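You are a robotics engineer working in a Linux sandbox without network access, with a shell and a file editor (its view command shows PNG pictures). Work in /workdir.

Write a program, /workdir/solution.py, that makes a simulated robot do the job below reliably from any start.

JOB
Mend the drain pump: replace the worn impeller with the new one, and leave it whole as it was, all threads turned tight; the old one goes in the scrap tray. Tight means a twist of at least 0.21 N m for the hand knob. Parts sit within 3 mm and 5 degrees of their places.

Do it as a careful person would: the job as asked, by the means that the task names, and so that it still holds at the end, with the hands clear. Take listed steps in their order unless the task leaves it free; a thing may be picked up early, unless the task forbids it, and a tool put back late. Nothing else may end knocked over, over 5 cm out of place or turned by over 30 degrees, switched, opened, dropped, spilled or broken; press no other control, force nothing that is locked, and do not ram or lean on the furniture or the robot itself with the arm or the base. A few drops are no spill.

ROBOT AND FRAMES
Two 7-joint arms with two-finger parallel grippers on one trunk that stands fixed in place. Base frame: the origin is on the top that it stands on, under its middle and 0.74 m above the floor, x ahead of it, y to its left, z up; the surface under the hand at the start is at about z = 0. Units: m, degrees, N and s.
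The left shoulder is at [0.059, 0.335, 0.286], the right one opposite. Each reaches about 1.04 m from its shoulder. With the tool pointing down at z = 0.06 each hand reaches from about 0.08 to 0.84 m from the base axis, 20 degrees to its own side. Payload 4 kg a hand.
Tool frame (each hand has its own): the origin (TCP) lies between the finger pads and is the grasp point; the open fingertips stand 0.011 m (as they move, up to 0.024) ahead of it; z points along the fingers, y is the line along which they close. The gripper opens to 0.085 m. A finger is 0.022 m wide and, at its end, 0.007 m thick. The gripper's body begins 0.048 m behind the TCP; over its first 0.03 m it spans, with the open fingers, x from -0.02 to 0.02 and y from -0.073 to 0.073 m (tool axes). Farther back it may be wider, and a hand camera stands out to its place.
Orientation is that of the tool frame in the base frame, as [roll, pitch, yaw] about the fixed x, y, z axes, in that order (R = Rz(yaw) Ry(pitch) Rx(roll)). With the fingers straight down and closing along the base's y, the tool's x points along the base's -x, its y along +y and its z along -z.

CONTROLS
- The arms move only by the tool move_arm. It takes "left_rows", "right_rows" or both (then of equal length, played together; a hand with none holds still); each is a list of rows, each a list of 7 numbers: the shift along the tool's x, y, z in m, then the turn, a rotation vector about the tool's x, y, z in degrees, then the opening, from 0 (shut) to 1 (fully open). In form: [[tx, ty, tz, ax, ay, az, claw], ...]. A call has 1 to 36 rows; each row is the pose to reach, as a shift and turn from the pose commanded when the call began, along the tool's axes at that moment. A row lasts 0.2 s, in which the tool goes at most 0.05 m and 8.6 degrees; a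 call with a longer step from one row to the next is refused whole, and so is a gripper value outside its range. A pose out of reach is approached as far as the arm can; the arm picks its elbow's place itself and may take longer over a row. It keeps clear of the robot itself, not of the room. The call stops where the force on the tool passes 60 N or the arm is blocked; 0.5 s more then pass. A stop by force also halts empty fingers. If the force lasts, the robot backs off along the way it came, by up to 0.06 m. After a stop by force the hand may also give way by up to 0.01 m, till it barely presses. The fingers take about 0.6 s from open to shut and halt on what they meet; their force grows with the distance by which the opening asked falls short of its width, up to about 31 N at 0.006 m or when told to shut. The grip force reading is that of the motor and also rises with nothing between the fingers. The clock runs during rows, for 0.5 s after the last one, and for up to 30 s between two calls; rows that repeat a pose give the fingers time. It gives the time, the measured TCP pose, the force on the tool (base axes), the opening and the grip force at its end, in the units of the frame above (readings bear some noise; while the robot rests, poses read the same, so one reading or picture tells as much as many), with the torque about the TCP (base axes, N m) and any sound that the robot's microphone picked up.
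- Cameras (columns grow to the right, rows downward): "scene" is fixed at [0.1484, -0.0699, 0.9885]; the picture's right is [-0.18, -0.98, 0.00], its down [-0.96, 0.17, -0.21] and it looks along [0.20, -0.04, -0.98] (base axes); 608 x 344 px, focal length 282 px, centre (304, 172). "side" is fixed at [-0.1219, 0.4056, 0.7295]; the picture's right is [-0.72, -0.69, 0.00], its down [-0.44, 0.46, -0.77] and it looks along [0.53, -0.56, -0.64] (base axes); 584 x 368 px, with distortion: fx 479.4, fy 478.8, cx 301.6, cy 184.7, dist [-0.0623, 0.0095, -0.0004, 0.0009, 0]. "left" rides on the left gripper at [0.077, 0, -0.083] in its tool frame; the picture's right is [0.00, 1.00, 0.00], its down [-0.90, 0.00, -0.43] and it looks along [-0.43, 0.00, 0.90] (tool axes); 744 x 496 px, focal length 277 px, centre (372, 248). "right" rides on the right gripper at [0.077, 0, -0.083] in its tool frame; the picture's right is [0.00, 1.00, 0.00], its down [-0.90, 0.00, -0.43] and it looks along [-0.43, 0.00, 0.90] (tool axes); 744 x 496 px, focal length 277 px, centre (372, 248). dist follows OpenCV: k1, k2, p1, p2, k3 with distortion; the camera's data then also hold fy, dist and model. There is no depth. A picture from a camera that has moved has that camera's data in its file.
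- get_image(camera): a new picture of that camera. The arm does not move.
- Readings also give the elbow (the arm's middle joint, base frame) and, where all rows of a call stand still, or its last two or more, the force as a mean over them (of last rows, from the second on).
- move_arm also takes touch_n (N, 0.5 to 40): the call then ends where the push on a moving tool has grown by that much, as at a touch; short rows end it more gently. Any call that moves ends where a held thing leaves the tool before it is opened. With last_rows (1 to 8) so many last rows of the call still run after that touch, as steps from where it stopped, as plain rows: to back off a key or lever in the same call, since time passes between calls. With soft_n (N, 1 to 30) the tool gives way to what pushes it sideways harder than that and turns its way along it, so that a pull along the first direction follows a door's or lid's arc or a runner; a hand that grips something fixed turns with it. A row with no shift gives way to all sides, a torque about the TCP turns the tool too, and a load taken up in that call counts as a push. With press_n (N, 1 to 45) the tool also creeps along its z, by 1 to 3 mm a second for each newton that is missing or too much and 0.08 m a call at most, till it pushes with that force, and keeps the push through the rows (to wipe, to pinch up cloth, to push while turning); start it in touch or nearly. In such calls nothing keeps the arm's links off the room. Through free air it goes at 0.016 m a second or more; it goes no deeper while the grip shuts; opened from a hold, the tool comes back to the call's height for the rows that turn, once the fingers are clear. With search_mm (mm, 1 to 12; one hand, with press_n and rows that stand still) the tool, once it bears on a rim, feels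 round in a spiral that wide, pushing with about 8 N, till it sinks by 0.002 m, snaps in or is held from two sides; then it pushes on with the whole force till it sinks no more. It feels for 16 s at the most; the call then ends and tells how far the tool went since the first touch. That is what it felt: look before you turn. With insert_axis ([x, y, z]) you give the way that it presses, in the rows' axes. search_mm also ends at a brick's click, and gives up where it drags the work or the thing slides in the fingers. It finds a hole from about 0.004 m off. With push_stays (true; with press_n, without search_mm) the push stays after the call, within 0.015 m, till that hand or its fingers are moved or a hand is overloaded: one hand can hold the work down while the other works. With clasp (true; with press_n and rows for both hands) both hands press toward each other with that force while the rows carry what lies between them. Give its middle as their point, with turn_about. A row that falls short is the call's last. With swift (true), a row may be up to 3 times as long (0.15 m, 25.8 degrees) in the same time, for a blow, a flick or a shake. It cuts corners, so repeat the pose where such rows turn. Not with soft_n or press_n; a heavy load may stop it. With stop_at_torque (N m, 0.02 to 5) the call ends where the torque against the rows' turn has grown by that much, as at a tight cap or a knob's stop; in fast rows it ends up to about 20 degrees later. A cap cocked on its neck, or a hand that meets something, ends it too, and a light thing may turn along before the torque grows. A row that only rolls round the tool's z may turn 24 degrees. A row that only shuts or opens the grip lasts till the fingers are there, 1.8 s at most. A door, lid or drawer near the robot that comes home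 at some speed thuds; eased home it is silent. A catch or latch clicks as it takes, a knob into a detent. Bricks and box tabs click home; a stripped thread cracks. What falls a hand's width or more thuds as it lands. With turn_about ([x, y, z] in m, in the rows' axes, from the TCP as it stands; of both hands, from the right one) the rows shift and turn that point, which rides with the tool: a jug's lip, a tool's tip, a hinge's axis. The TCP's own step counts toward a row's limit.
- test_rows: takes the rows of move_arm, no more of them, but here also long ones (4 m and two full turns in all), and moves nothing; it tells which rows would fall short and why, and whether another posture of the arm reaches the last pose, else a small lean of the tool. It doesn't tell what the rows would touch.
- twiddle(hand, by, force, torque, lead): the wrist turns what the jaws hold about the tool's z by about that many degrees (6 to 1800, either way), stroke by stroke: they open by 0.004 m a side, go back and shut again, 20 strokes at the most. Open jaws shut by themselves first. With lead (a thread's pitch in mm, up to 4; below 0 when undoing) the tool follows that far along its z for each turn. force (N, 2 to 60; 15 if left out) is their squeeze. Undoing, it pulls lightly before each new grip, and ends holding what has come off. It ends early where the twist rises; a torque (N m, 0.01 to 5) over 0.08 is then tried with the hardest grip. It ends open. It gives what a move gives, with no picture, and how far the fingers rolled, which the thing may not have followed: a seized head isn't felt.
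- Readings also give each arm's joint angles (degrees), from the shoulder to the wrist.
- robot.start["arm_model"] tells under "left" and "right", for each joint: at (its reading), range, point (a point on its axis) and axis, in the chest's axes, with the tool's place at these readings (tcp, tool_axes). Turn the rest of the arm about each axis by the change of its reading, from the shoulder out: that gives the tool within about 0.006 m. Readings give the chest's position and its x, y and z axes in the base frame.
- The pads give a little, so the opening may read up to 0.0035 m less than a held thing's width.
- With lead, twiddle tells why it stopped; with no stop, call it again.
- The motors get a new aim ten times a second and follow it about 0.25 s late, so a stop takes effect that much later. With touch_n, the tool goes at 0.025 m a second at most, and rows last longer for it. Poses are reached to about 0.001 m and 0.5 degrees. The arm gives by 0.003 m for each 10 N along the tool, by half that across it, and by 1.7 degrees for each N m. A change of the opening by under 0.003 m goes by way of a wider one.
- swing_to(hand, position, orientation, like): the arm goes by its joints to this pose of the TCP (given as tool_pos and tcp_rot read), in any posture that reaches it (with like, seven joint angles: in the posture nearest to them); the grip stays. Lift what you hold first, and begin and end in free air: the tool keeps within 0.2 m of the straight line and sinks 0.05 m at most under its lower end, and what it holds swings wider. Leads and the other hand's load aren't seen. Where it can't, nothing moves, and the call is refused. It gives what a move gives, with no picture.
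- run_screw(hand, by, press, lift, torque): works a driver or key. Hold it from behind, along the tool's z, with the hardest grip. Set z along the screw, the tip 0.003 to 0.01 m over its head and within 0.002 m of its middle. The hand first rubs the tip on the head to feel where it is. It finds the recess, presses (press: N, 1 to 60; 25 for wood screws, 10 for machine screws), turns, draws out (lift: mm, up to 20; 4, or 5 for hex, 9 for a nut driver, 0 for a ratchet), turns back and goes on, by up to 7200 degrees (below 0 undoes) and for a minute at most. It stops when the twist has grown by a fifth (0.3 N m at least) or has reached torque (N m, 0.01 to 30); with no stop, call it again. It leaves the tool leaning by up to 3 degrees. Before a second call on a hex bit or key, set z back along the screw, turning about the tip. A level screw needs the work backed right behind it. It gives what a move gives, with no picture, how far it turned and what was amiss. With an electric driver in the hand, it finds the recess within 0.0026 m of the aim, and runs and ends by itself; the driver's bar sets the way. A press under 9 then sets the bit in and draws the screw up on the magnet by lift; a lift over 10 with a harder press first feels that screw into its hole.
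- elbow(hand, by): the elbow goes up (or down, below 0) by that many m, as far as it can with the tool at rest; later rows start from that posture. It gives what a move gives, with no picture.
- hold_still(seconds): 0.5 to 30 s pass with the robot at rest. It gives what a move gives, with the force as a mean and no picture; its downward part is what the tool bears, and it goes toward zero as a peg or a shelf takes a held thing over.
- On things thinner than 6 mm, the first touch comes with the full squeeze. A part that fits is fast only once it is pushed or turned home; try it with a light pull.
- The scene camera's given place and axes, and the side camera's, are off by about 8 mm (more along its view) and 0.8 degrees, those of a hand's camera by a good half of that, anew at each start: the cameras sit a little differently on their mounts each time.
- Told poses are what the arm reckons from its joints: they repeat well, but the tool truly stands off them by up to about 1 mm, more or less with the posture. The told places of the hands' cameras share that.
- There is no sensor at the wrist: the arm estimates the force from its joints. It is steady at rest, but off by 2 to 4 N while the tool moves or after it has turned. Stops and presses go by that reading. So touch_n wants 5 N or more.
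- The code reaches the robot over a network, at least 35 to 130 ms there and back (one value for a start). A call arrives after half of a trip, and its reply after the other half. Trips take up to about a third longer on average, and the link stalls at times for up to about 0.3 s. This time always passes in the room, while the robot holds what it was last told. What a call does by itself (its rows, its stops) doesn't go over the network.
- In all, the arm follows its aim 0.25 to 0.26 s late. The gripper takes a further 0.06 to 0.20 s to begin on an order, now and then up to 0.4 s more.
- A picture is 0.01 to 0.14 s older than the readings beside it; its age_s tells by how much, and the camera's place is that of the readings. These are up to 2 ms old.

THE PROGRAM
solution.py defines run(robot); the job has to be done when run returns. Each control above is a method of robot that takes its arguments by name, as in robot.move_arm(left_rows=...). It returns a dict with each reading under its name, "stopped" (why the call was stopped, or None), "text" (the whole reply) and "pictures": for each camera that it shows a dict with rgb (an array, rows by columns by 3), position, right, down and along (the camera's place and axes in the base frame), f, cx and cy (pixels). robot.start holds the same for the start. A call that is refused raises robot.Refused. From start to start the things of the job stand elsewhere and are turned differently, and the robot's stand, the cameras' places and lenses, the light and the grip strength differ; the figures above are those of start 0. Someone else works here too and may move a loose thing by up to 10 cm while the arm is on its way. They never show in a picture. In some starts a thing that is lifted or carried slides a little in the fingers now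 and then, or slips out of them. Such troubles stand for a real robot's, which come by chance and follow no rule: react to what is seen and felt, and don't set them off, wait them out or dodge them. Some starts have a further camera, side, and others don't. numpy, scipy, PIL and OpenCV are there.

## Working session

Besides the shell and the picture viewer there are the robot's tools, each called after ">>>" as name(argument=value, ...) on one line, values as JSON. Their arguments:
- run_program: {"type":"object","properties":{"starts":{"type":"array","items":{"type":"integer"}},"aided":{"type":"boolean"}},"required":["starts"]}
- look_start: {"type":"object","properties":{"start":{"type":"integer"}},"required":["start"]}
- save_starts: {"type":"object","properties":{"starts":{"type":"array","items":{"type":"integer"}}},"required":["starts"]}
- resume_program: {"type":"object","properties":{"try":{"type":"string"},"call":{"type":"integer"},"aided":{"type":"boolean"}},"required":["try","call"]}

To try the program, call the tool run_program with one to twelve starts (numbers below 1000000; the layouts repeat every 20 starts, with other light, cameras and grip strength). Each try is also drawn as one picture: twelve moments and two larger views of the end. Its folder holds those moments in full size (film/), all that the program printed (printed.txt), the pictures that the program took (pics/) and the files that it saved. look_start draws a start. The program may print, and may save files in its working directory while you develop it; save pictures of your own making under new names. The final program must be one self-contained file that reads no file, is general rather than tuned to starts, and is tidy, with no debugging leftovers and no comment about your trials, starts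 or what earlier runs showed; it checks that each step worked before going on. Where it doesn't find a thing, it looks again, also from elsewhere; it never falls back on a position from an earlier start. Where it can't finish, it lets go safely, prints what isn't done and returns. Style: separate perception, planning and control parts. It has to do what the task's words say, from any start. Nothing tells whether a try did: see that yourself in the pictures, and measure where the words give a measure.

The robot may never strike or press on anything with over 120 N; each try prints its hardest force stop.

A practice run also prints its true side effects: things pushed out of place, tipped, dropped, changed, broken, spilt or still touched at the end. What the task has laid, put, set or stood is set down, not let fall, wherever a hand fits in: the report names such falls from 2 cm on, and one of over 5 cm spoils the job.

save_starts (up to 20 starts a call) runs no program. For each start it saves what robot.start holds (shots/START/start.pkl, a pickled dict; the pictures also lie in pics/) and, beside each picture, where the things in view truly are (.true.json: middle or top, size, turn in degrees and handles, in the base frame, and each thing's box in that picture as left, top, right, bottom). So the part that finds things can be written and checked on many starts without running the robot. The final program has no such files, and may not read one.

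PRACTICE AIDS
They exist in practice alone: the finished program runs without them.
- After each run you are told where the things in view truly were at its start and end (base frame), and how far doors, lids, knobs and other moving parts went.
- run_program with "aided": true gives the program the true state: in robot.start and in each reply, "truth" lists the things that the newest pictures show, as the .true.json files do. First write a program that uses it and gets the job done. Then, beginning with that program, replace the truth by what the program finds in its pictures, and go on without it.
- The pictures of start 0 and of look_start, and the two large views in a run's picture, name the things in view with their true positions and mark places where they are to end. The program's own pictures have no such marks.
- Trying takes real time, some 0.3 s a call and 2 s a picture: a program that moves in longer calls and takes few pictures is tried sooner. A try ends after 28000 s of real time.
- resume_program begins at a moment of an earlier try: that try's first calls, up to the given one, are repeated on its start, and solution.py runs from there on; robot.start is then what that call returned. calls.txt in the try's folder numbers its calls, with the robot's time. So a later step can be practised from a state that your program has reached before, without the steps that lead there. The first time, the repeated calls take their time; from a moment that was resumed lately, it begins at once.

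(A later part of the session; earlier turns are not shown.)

View /workdir/v/scenes.png

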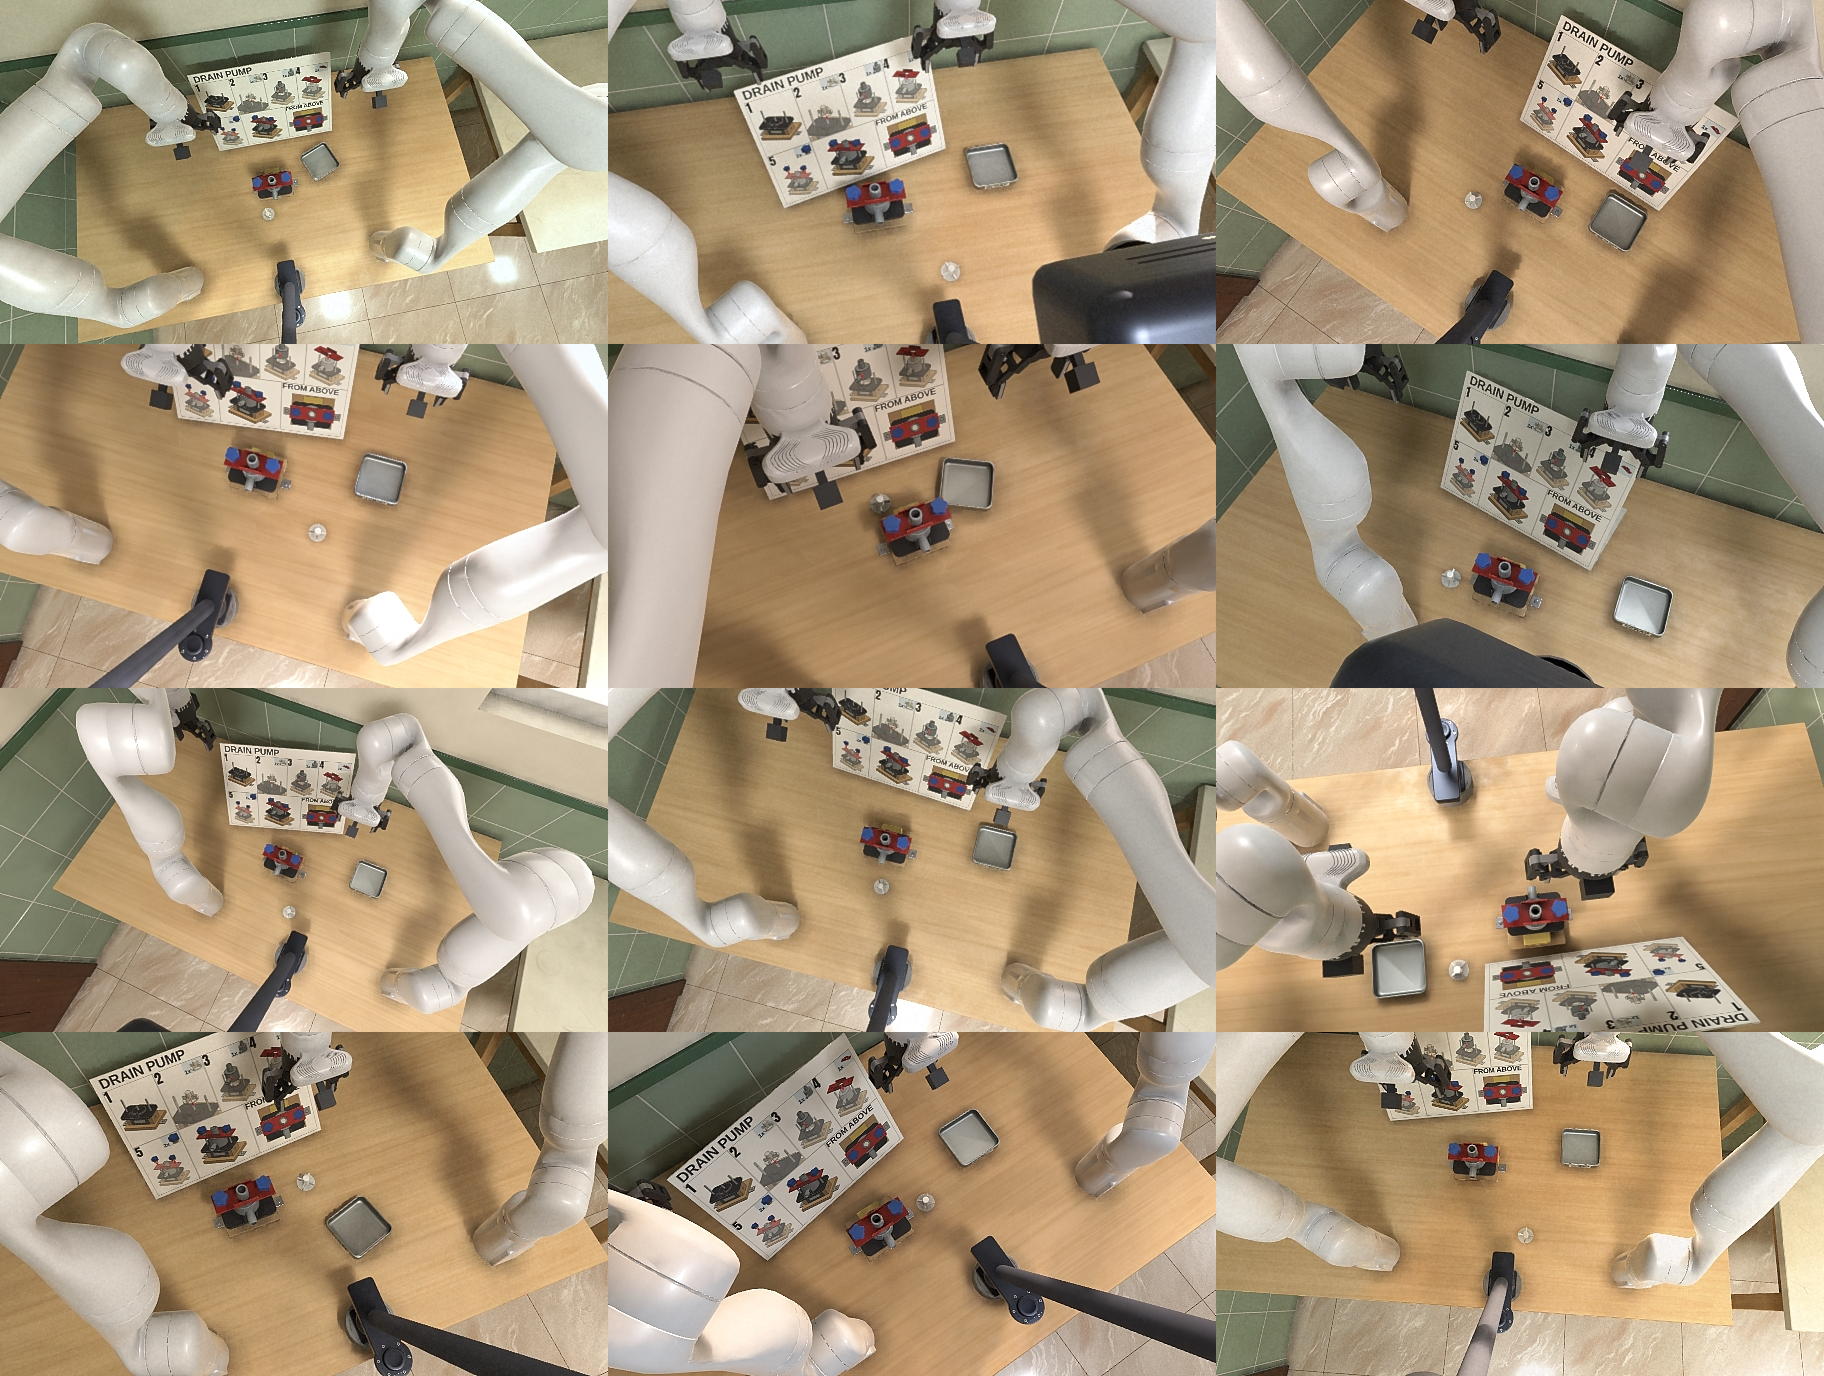

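```bash
cd /workdir; cat > lib0.py <<'EOF'
import numpy as np, cv2, pickle
from scipy.spatial.transform import Rotation as Rot

def down(yaw=0.0, tilt=0.0, side=0.0):
    """fingers down; yaw 0: camera on the robot's side. tilt>0: fingers point away from the camera side"""
    R0 = np.diag([-1.0, 1.0, -1.0])
    return Rot.from_euler('z', yaw, degrees=True).as_matrix() @ Rot.from_euler('yx', [-tilt, side], degrees=True).as_matrix() @ R0

class Arm:
    def __init__(s, robot, hand, st):
        s.r, s.h, s.st = robot, hand, st
        s.claw = min(1.0, st['last'][hand+'_opening']/0.085)
    @property
    def last(s): return s.st['last']
    @property
    def pos(s): return np.array(s.last[s.h+'_tool_pos'])
    @property
    def R(s): return Rot.from_euler('xyz', s.last[s.h+'_tcp_rot'], degrees=True).as_matrix()
    @property
    def opening(s): return s.last[s.h+'_opening']
    @property
    def force(s): return np.array(s.last[s.h+'_force'])
    def call(s, name, **kw):
        res = getattr(s.r, name)(**kw)
        s.st['last'] = res
        return res
    def rows(s, rows, **kw):
        return s.call('move_arm', **{s.h+'_rows': [[float(v) for v in r] for r in rows]}, **kw)
    def goto(s, p=None, R=None, claw=None, step=0.04, turn=8.0, hold=0, **kw):
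        if claw is not None: s.claw = claw
        p = s.pos if p is None else np.array(p, float)
        R = s.R if R is None else R
        while True:
            d = s.R.T @ (p - s.pos)
            rv = Rot.from_matrix(s.R.T @ R).as_rotvec(degrees=True)
            n = max(1, int(np.ceil(max(np.linalg.norm(d)/step, np.linalg.norm(rv)/turn))))
            m = min(n, 36-hold)
            rows = [[*(d*k/n), *(rv*k/n), s.claw] for k in range(1, m+1)]
            rows += [rows[-1]]*hold
            res = s.rows(rows, **kw)
            if m == n or res['stopped']: return res
    def grip(s, claw, n=1):
        s.claw = claw
        return s.rows([[0,0,0,0,0,0,claw]]*n)
    def say(s, tag=''):
        l = s.last; h = s.h
        extra = [x for x in l['text'].split('\n') if not x.startswith(('left_','right_','chest','t:'))]
        print(tag, 't', l['t'], l[h+'_tool_pos'], l[h+'_tcp_rot'], 'F', l[h+'_force'], 'M', l[h+'_moment'], 'op', l[h+'_opening'], l[h+'_gripper_force'], 'q', l[h+'_joint angles'], 'stop:', l['stopped'], extra)
    def pic(s, name=None, cam=None):
        res = s.r.get_image(camera=cam or s.h)
        p = res['pictures'][cam or s.h]
        if name:
            pickle.dump({'pic': p, 'truth': res.get('truth'), 'pos': s.pos, 'R': s.R}, open(name+'.pkl', 'wb'))
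        return p
EOF
cat > e1.py <<'EOF'
def run(robot):
    st={'last':robot.start}
    L,Rr=Arm(robot,'left',st),Arm(robot,'right',st)
    print(robot.start.get('truth'))
    res=L.goto([0.36,0.08,0.30],down(0,20)); L.say(); print(res.keys(), list(res['pictures'])); print(res['text'])
    for y in (0.09,-0.02,-0.13):
        for (x,z) in ((0.50,0.27),(0.45,0.20)):
            L.goto([x,y,z],down(0,25)); L.say(); L.pic()
    L.goto([0.325,0.0,0.25],down(0,0)); L.say(); L.pic()
    L.goto([0.325,0.0,0.17],down(0,0)); L.say(); L.pic()
    L.goto([0.36,0.0,0.17],down(0,-25)); L.say(); L.pic()
    L.goto([0.325,0.0,0.17],down(-90,0)); L.say(); L.pic()
    L.goto([0.325,0.13,0.17],down(-90,0)); L.say(); L.pic()
    L.goto([0.325,0.13,0.08],down(-90,20)); L.say(); L.pic()
    L.goto([0.325,0.16,0.2],down(0,0)); L.say()
    L.goto([0.325,0.16,0.2],down(90,0)); L.say()
    L.goto([0.325,0.12,0.07],down(90,-60)); L.say(); L.pic()
    L.goto([0.325,0.12,0.06],down(90,-80)); L.say(); L.pic()
EOF
cat lib0.py e1.py > solution.py
```

```text
(no output)
```

>>> run_program(starts=[0], aided=true)

```text
start 0: the program ran to its end; ended at 29 s after 31 calls; force stops 0; side effects: none; picture: runs/002_start0/film.png
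truly, at the start (base frame, m): new impeller middle [0.231, 0.039, 0.014], turned -157.0 degrees; pump housing middle [0.311, 0.0, 0.094], turned -90.0 degrees; clamp plate middle [0.325, 0.0, 0.108], turned -90.0 degrees; hand knob middle [0.325, 0.046, 0.116], turned -90.0 degrees; hand knob middle [0.325, -0.046, 0.116], turned -90.0 degrees; bomba scrap top [0.383, -0.173, 0.004], turned 22.0 degrees; leaflet middle [0.588, -0.029, 0.133], turned -89.0 degrees; scrap tray middle [0.383, -0.173, 0.012], turned 22.0 degrees
truly, at the end (base frame, m): new impeller middle [0.231, 0.039, 0.014], turned -157.0 degrees; pump housing middle [0.311, 0.0, 0.094], turned -90.0 degrees; clamp plate middle [0.325, 0.0, 0.108], turned -90.0 degrees; hand knob middle [0.325, 0.046, 0.116], turned -90.0 degrees; hand knob middle [0.325, -0.046, 0.116], turned -90.0 degrees; bomba scrap top [0.383, -0.173, 0.004], turned 22.0 degrees; leaflet middle [0.588, -0.029, 0.133], turned -89.0 degrees; scrap tray middle [0.383, -0.173, 0.012], turned 22.0 degrees
op 0.0853 0.1 q [39.4, 41.7, -37.9, 80.7, 54.2, 64.7, 87.8] stop: None ["left joints allow a turn about the tool's z of: [90.0, -340.0]"]
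 t 11.3 [0.3247, -0.001, 0.2512] [179.9, 0.3, 179.9] F [-0.3, -0.7, 0.0] M [0.24, -0.15, -0.06] op 0.0853 0.0 q [15.0, 28.2, -54.9, 93.3, 24.4, 71.3, 105.4] stop: None ["left joints allow a turn about the tool's z of: [110.0, -310.0]"]
 t 12.5 [0.3251, 0.0006, 0.169] [179.9, -0.3, -180.0] F [-1.5, 0.7, -0.6] M [-0.06, -0.35, -0.03] op 0.0853 0.1 q [17.5, 34.0, -50.7, 101.6, 30.0, 59.3, 100.7] stop: None ["left joints allow a turn about the tool's z of: [110.0, -360.0]"]
 t 13.9 [0.3593, 0.0001, 0.1707] [180.0, -24.8, 180.0] F [-1.4, 0.0, 0.0] M [0.07, -0.08, 0.01] op 0.0853 0.1 q [10.7, 51.3, -53.7, 79.0, 18.8, 81.1, 118.0] stop: None ["left joints allow a turn about the tool's z of: [90.0, -360.0]"]
 t 16.9 [0.3257, -0.001, 0.1699] [179.9, 0.1, 89.9] F [-1.8, -2.8, 1.7] M [0.61, -0.35, 0.14] op 0.0853 0.0 q [7.4, 50.2, -78.8, 101.4, 51.7, 74.1, 170.8] stop: None ["left joints allow a turn about the tool's z of: [20.0, -360.0]"]
 t 18.4 [0.3241, 0.1312, 0.1702] [-179.8, 0.0, 90.1] F [-3.5, -2.9, 1.3] M [0.58, -0.5, 0.2] op 0.0853 0.1 q [-15.7, 55.8, -97.1, 117.5, 56.2, 80.2, 168.9] stop: None ["left joints allow a turn about the tool's z of: [20.0, -360.0]"]
 t 19.6 [0.3257, 0.1299, 0.0796] [-179.8, 19.8, 90.2] F [-1.8, -2.8, 1.9] M [0.68, -0.27, 0.23] op 0.0853 0.0 q [-29.4, 71.4, -92.3, 133.9, 79.9, 59.6, 164.7] stop: None ["left joints allow a turn about the tool's z of: [10.0, -360.0]"]
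 t 22.7 [0.3241, 0.1601, 0.2002] [-179.6, 0.3, -179.9] F [-0.8, 0.0, -1.4] M [0.07, -0.12, -0.07] op 0.0853 0.1 q [-26.2, 39.5, -91.0, 117.5, 42.9, 69.3, 97.0] stop: None ["left joints allow a turn about the tool's z of: [110.0, -320.0]"]
 t 25.6 [0.3247, 0.1598, 0.2] [179.7, 0.5, -90.1] F [1.8, 4.6, -3.9] M [-0.81, 0.32, -0.19] op 0.0853 0.0 q [-18.8, 21.0, -65.8, 116.8, 23.1, 57.1, 31.4] stop: None ["left joints allow a turn about the tool's z of: [200.0, -230.0]"]
 t 27.8 [0.3259, 0.1195, 0.0696] [-179.2, -60.3, -90.5] F [3.7, 4.7, -3.7] M [-0.67, 0.44, -0.68] op 0.0853 0.0 q [-53.6, 80.0, -59.3, 137.4, 41.5, 4.2, 67.7] stop: None ["left joints allow a turn about the tool's z of: [150.0, -360.0]"]
 t 29.0 [0.3247, 0.1201, 0.0605] [178.1, -79.9, -88.1] F [3.7, 3.8, -3.6] M [-0.56, 0.15, -0.7] op 0.0853 0.0 q [-70.3, 110.9, -64.2, 127.8, 43.1, 26.0, 82.5] stop: None ["left joints allow a turn about the tool's z of: [110.0, -360.0]"]
```

```bash
cd /workdir; ls runs/* runs/002_start0/*; cat runs/002_start0/printed.txt | cut -c1-2500 | head -40; cat runs/002_start0/calls.txt | cut -c1-200 | head
```

```text
runs/002_start0/calls.txt
runs/002_start0/film.png
runs/002_start0/printed.txt
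runs/002_start0/solution.py

runs/002_start0:
calls.txt
film
film.png
pics
printed.txt
solution.py

runs/002_start0/film:
00_0s.png
01_6s.png
02_6s.png
03_11s.png
04_11s.png
05_17s.png
06_17s.png
07_23s.png
08_23s.png
09_28s.png
10_28s.png
11_29s.png

runs/002_start0/pics:
000_left.json
000_left.png
000_right.json
000_right.png
000_scene.json
000_scene.png
000_side.json
000_side.png
003_left.json
003_left.png
005_left.json
005_left.png
008_left.json
008_left.png
010_left.json
010_left.png
012_left.json
012_left.png
014_left.json
014_left.png
017_left.json
017_left.png
019_left.json
019_left.png
021_left.json
021_left.png
024_left.json
024_left.png
026_left.json
026_left.png
028_left.json
028_left.png
034_left.json
034_left.png
036_left.json
036_left.png
[{'name': 'new impeller', 'centre': [0.231, 0.039, 0.014], 'size': [0.042, 0.042, 0.028], 'yaw': -157.0, 'tilt': 0, 'foot_top_z': [0.0, 0.028]}, {'name': 'pump housing', 'centre': [0.311, 0.0, 0.094], 'size': [0.058, 0.085, 0.072], 'yaw': -90.0, 'tilt': 0, 'foot_top_z': [0.058, 0.13]}, {'name': 'clamp plate', 'centre': [0.325, 0.0, 0.108], 'size': [0.128, 0.044, 0.016], 'yaw': -90.0, 'tilt': 0, 'foot_top_z': [0.1, 0.116]}, {'name': 'hand knob', 'centre': [0.325, 0.046, 0.116], 'size': [0.032, 0.03, 0.025], 'yaw': -90.0, 'tilt': 0, 'foot_top_z': [0.104, 0.129]}, {'name': 'hand knob', 'centre': [0.325, -0.046, 0.116], 'size': [0.032, 0.03, 0.025], 'yaw': -90.0, 'tilt': 0, 'foot_top_z': [0.104, 0.129]}, {'name': 'bomba scrap', 'top': [0.383, -0.173, 0.004], 'size': [0.104, 0.104], 'yaw': 22.0}, {'name': 'leaflet', 'centre': [0.588, -0.029, 0.133], 'size': [0.42, 0.193, 0.265], 'yaw': -89.0, 'tilt': 0, 'foot_top_z': [0.0, 0.265]}, {'name': 'scrap tray', 'centre': [0.383, -0.173, 0.012], 'size': [0.11, 0.11, 0.024], 'yaw': 22.0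, 'tilt': 0, 'foot_top_z': [0.0, 0.024]}]
 t 1.2 [0.3604, 0.0799, 0.3007] [179.9, 20.0, -179.9] F [-0.2, 0.5, -1.2] M [-0.08, -0.07, -0.14] op 0.0853 0.1 q [3.4, 7.5, -53.7, 106.7, 26.3, 60.1, 112.0] stop: None ["left joints allow a turn about the tool's z of: [110.0, -290.0]"]
dict_keys(['stopped', 'text', 't', 'left_tool_pos', 'left_tcp_rot', 'left_force', 'left_moment', 'left_opening', 'left_gripper_force', 'left_joint angles', 'left_elbow', 'right_tool_pos', 'right_tcp_rot', 'right_force', 'right_moment', 'right_opening', 'right_gripper_force', 'right_joint angles', 'right_elbow', "left joints allow a turn about the tool's z of", 'chest position', 'chest axes', 'truth', 'pictures']) []
t: 1.2
left_tool_pos: [0.3604, 0.0799, 0.3007]
left_tcp_rot: [179.9, 20.0, -179.9]
left_force: [-0.2, 0.5, -1.2]
left_moment: [-0.08, -0.07, -0.14]
left_opening: 0.0853
left_gripper_force: 0.1
left_joint angles: [3.4, 7.5, -53.7, 106.7, 26.3, 60.1, 112.0]
left_elbow: [0.1099, 0.335, 0.7041]
right_tool_pos: [0.4686, -0.276, 0.3437]
right_tcp_rot: [179.9, 0.1, 180.0]
right_force: [-0.6, -0.2, 0.3]
right_moment: [-0.04, -0.18, 0.03]
right_opening: 0.0853
right_gripper_force: 0.2
right_joint angles: [-37.8, 29.7, -74.6, 82.3, 28.5, 89.1, 144.9]
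right_elbow: [0.214, -0.4621, 0.654]
left joints allow a turn about the tool's z of: [110.0, -290.0]
chest position: [0.0, -0.0001, 0.2856]
chest axes: [[1.0, 0.0, 0.0], [0.0, 1.0, 0.0], [0.0, 0.0, 1.0]]
 t 2.6 [0.4996, 0.0897, 0.2689] [180.0, 24.6, 180.0] F [0.4, -0.3, -0.8] M [-0.1, -0.06, -0.03] op 0.0853 0.1 q [4.0, 21.4, -45.5, 100.0, 41.6, 53.4, 112.6] stop: None ["left joints allow a turn about the tool's z of: [80.0, -360.0]"]
 t 4.0 [0.4506, 0.0898, 0.2003] [-179.9, 25.4, -179.9] F [-1.0, 0.8, -1.1] M [-0.02, -0.18, -0.09] op 0.0853 0.0 q [11.2, 21.4, -40.8, 114.5, 51.7, 42.8, 94.7] stop: None ["left joints allow a turn about the tool's z of: [90.0, -360.0]"]
 t 5.5 [0.4986, -0.0204, 0.2699] [-179.9, 25.0, 180.0] F [0.8, 0.6, -0.9] M [-0.13, 0.07, -0.09] op 0.0853 0.0 q [22.1, 30.7, -42.2, 86.4, 47.0, 63.3, 102.7] stop: None ["left joints allow a turn about the tool's z of: [80.0, -360.0]"]
 t 6.8 [0.4507, -0.0196, 0.2003] [-179.9, 25.2, -179.9] F [1.7, 0.7, -0.8] M [-0.1, 0.23, -0.07] op 0.0853 0.1 q [27.1, 31.1, -38.9, 99.7, 53.1, 54.1, 88.1] stop: None ["left joints allow a turn about the tool's z of: [100.0, -360.0]"]
 t 8.2 [0.4993, -0.1301, 0.2681] [179.6, 24.4, 179.8] F [0.0, 0.6, -0.5] M [-0.17, -0.05, -0.15] op 0.0853 0.1 q [37.4, 42.0, -38.8, 65.8, 49.5, 74.3, 101.8] stop: None ["left joints allow a turn about the tool's z of: [80.0, -340.0]"]
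 t 9.7 [0.4508, -0.1297, 0.2007] [-179.6, 25.3, 179.9] F [-1.3, 2.3, -0.1] M [-0.32, -0.2, -0.23] op 0.0853 0.1 q [39.4, 41.7, -37.9, 80.7, 54.2, 64.7, 87.8] stop: None ["left joints allow a turn about the tool's z of: [90.0, -340.0]"]
 t 11.3 [0.3247, -0.001, 0.2512] [179.9, 0.3, 179.9] F [-0.3, -0.7, 0.0] M [0.24, -0.15, -0.06] op 0.0853 0.0 q [15.0, 28.2, -54.9, 93.3, 24.4, 71.3, 105.4] stop: None ["left joints allow a turn about the tool's z of: [110.0, -310.0]"]
 t 12.5 [0.3251, 0.0006, 0.169] [179.9, -0.3, -180.0] F [-1.5, 0.7, -0.6] M [-0.06, -0.35, -0.03] op 0.0853 0.1 q [17.5, 34.0, -50.7, 101.6, 30.0, 59.3, 100.7] stop: None ["left joints allow a turn about the tool's z of: [110.0, -360.0]"]
 t 13.9 [0.3593, 0.0001, 0.1707] [180.0, -24.8, 180.0] F [-1.4, 0.0, 0.0] M [0.07, -0.08, 0.01] op 0.0853 0.1 q [10.7, 51.3, -53.7, 79.0, 18.8, 81.1, 118.0] stop: None ["left joints allow a turn about the tool's z of: [90.0, -360.0]"]
 t 16.9 [0.3257, -0.001, 0.1699] [179.9, 0.1, 89.9] F [-1.8, -2.8, 1.7] M [0.61, -0.35, 0.14] op 0.0853 0.0 q [7.4, 50.2, -78.8, 101.4, 51.7, 74.1, 170.8] stop: None ["left joints allow a turn about the tool's z of: [20.0, -360.0]"]
 t 18.4 [0.3241, 0.1312, 0.1702] [-179.8, 0.0, 90.1] F [-3.5, -2.9, 1.3] M [0.58, -0.5, 0.2] op 0.0853 0.1 q [-15.7, 55.8, -97.1, 117.5, 56.2, 80.2, 168.9] stop: None ["left joints allow a turn about the tool's z of: [20.0, -360.0]"]
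 t 19.6 [0.3257, 0.1299, 0.0796] [-179.8, 19.8, 90.2] F [-1.8, -2.8, 1.9] M [0.68, -0.27, 0.23] op 0.0853 0.0 q [-29.4, 71.4, -92.3, 133.9, 79.9, 59.6, 164.7] stop: None ["left joints allow a turn about the tool's z of: [10.0, -360.0]"]
 t 22.7 [0.3241, 0.1601, 0.2002] [-179.6, 0.3, -179.9] F [-0.8, 0.0, -1.4] M [0.07, -0.12, -0.07] op 0.0853 0.1 q [-26.2, 39.5, -91.0, 117.5, 42.9, 69.3, 97.0] stop: None ["left joints allow a turn about the tool's z of: [110.0, -320.0]"]
 t 25.6 [0.3247, 0.1598, 0.2] [179.7, 0.5, -90.1] F [1.8, 4.6, -3.9] M [-0.81, 0.32, -0.19] op 0.0853 0.0 q [-18.8, 21.0, -65.8, 116.8, 23.1, 57.1, 31.4] stop: None ["left joints allow a turn about the tool's z of: [200.0, -230.0]"]
 t 27.8 [0.3259, 0.1195, 0.0696] [-179.2, -60.3, -90.5] F [3.7, 4.7, -3.7] M [-0.67, 0.44, -0.68] op 0.0853 0.0 q [-53.6, 80.0, -59.3, 137.4, 41.5, 4.2, 67.7] stop: None ["left joints allow a turn about the tool's z of: [150.0, -360.0]"]
 t 29.0 [0.3247, 0.1201, 0.0605] [178.1, -79.9, -88.1] F [3.7, 3.8, -3.6] M [-0.56, 0.15, -0.7] op 0.0853 0.0 q [-70.3, 110.9, -64.2, 127.8, 43.1, 26.0, 82.5] stop: None ["left joints allow a turn about the tool's z of: [110.0, -360.0]"]
1 1.2 s move_arm
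2 2.6 s move_arm
3 2.7 s get_image
4 4.0 s move_arm
5 4.0 s get_image
6 5.5 s move_arm
7 5.6 s get_image
8 6.8 s move_arm
9 6.8 s get_image
10 8.2 s move_arm
```

View /workdir/runs/002_start0/film.png

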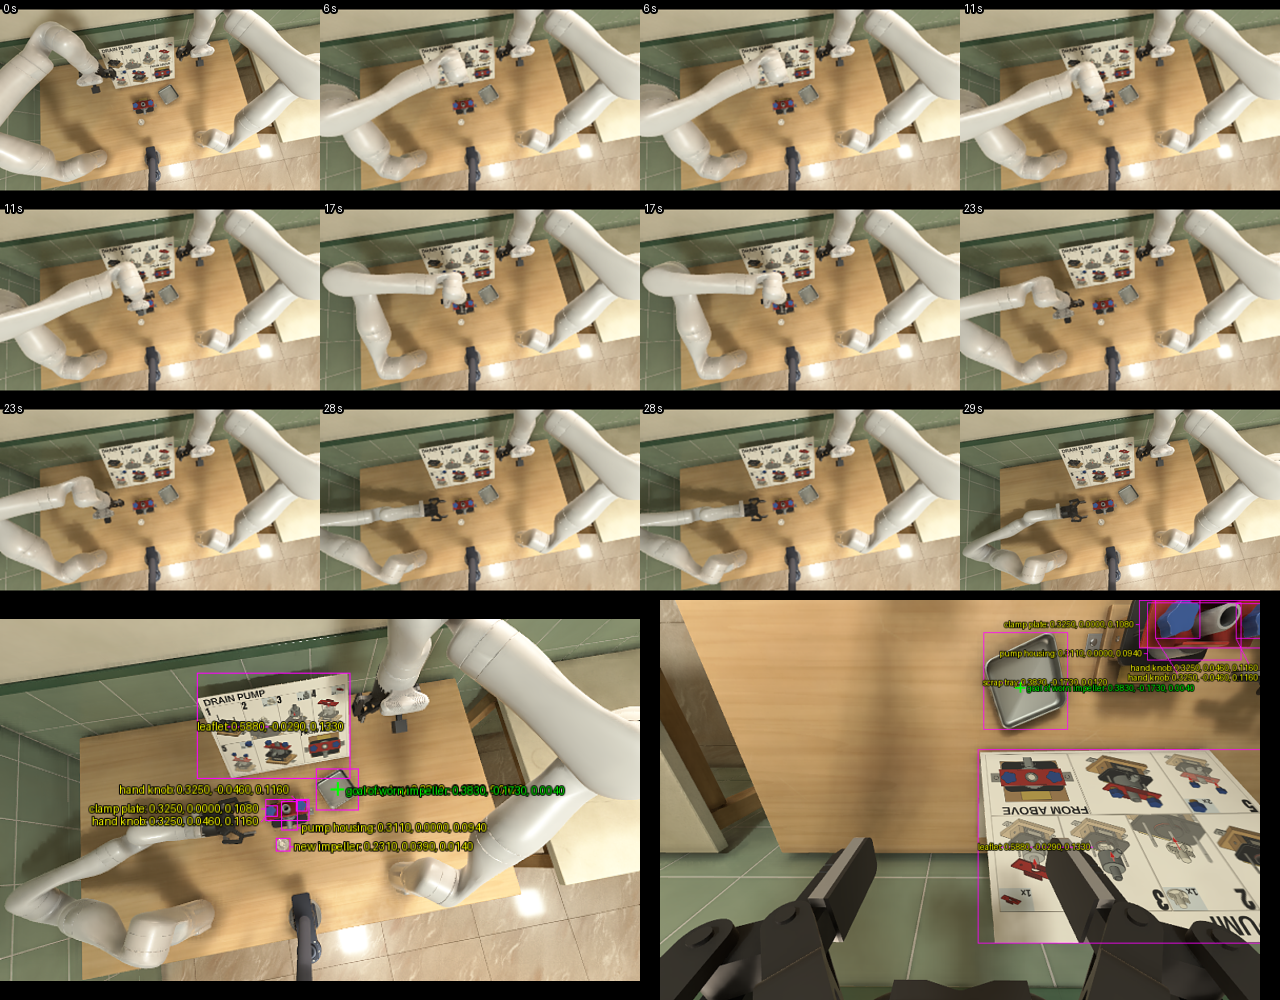

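```bash
cd /workdir; cat > mont.py <<'EOF'
import sys
from PIL import Image, ImageDraw
# usage: mont.py out cols rot crop(x0,y0,x1,y1 or -) scale files...
out,cols,rot,crop,sc=sys.argv[1:6]; fs=sys.argv[6:]
cols=int(cols); sc=float(sc); ims=[]
for f in fs:
    im=Image.open(f).convert('RGB')
    if crop!='-': im=im.crop(tuple(map(int,crop.split(','))))
    if int(rot): im=im.rotate(int(rot),expand=True)
    if sc!=1: im=im.resize((int(im.width*sc),int(im.height*sc)),Image.LANCZOS)
    ImageDraw.Draw(im).text((3,3),'/'.join(f.split('/')[-3:]),fill=(255,255,0))
    ims.append(im)
w=max(i.width for i in ims);h=max(i.height for i in ims)
W=Image.new('RGB',(w*cols,h*((len(ims)+cols-1)//cols)))
for k,i in enumerate(ims): W.paste(i,(w*(k%cols),h*(k//cols)))
W.save(out)
EOF
P=runs/002_start0/pics; python3 mont.py v/a.png 2 180 - 1.25 $P/{003,005,008,010,012,014}_left.png;  python3 mont.py v/b.png 2 180 - 1.25 $P/{017,019,021,024}_left.png; python3 mont.py v/c.png 2 0 - 1.25 $P/{026,028,034,036}_left.png
```

```text
(no output)
```

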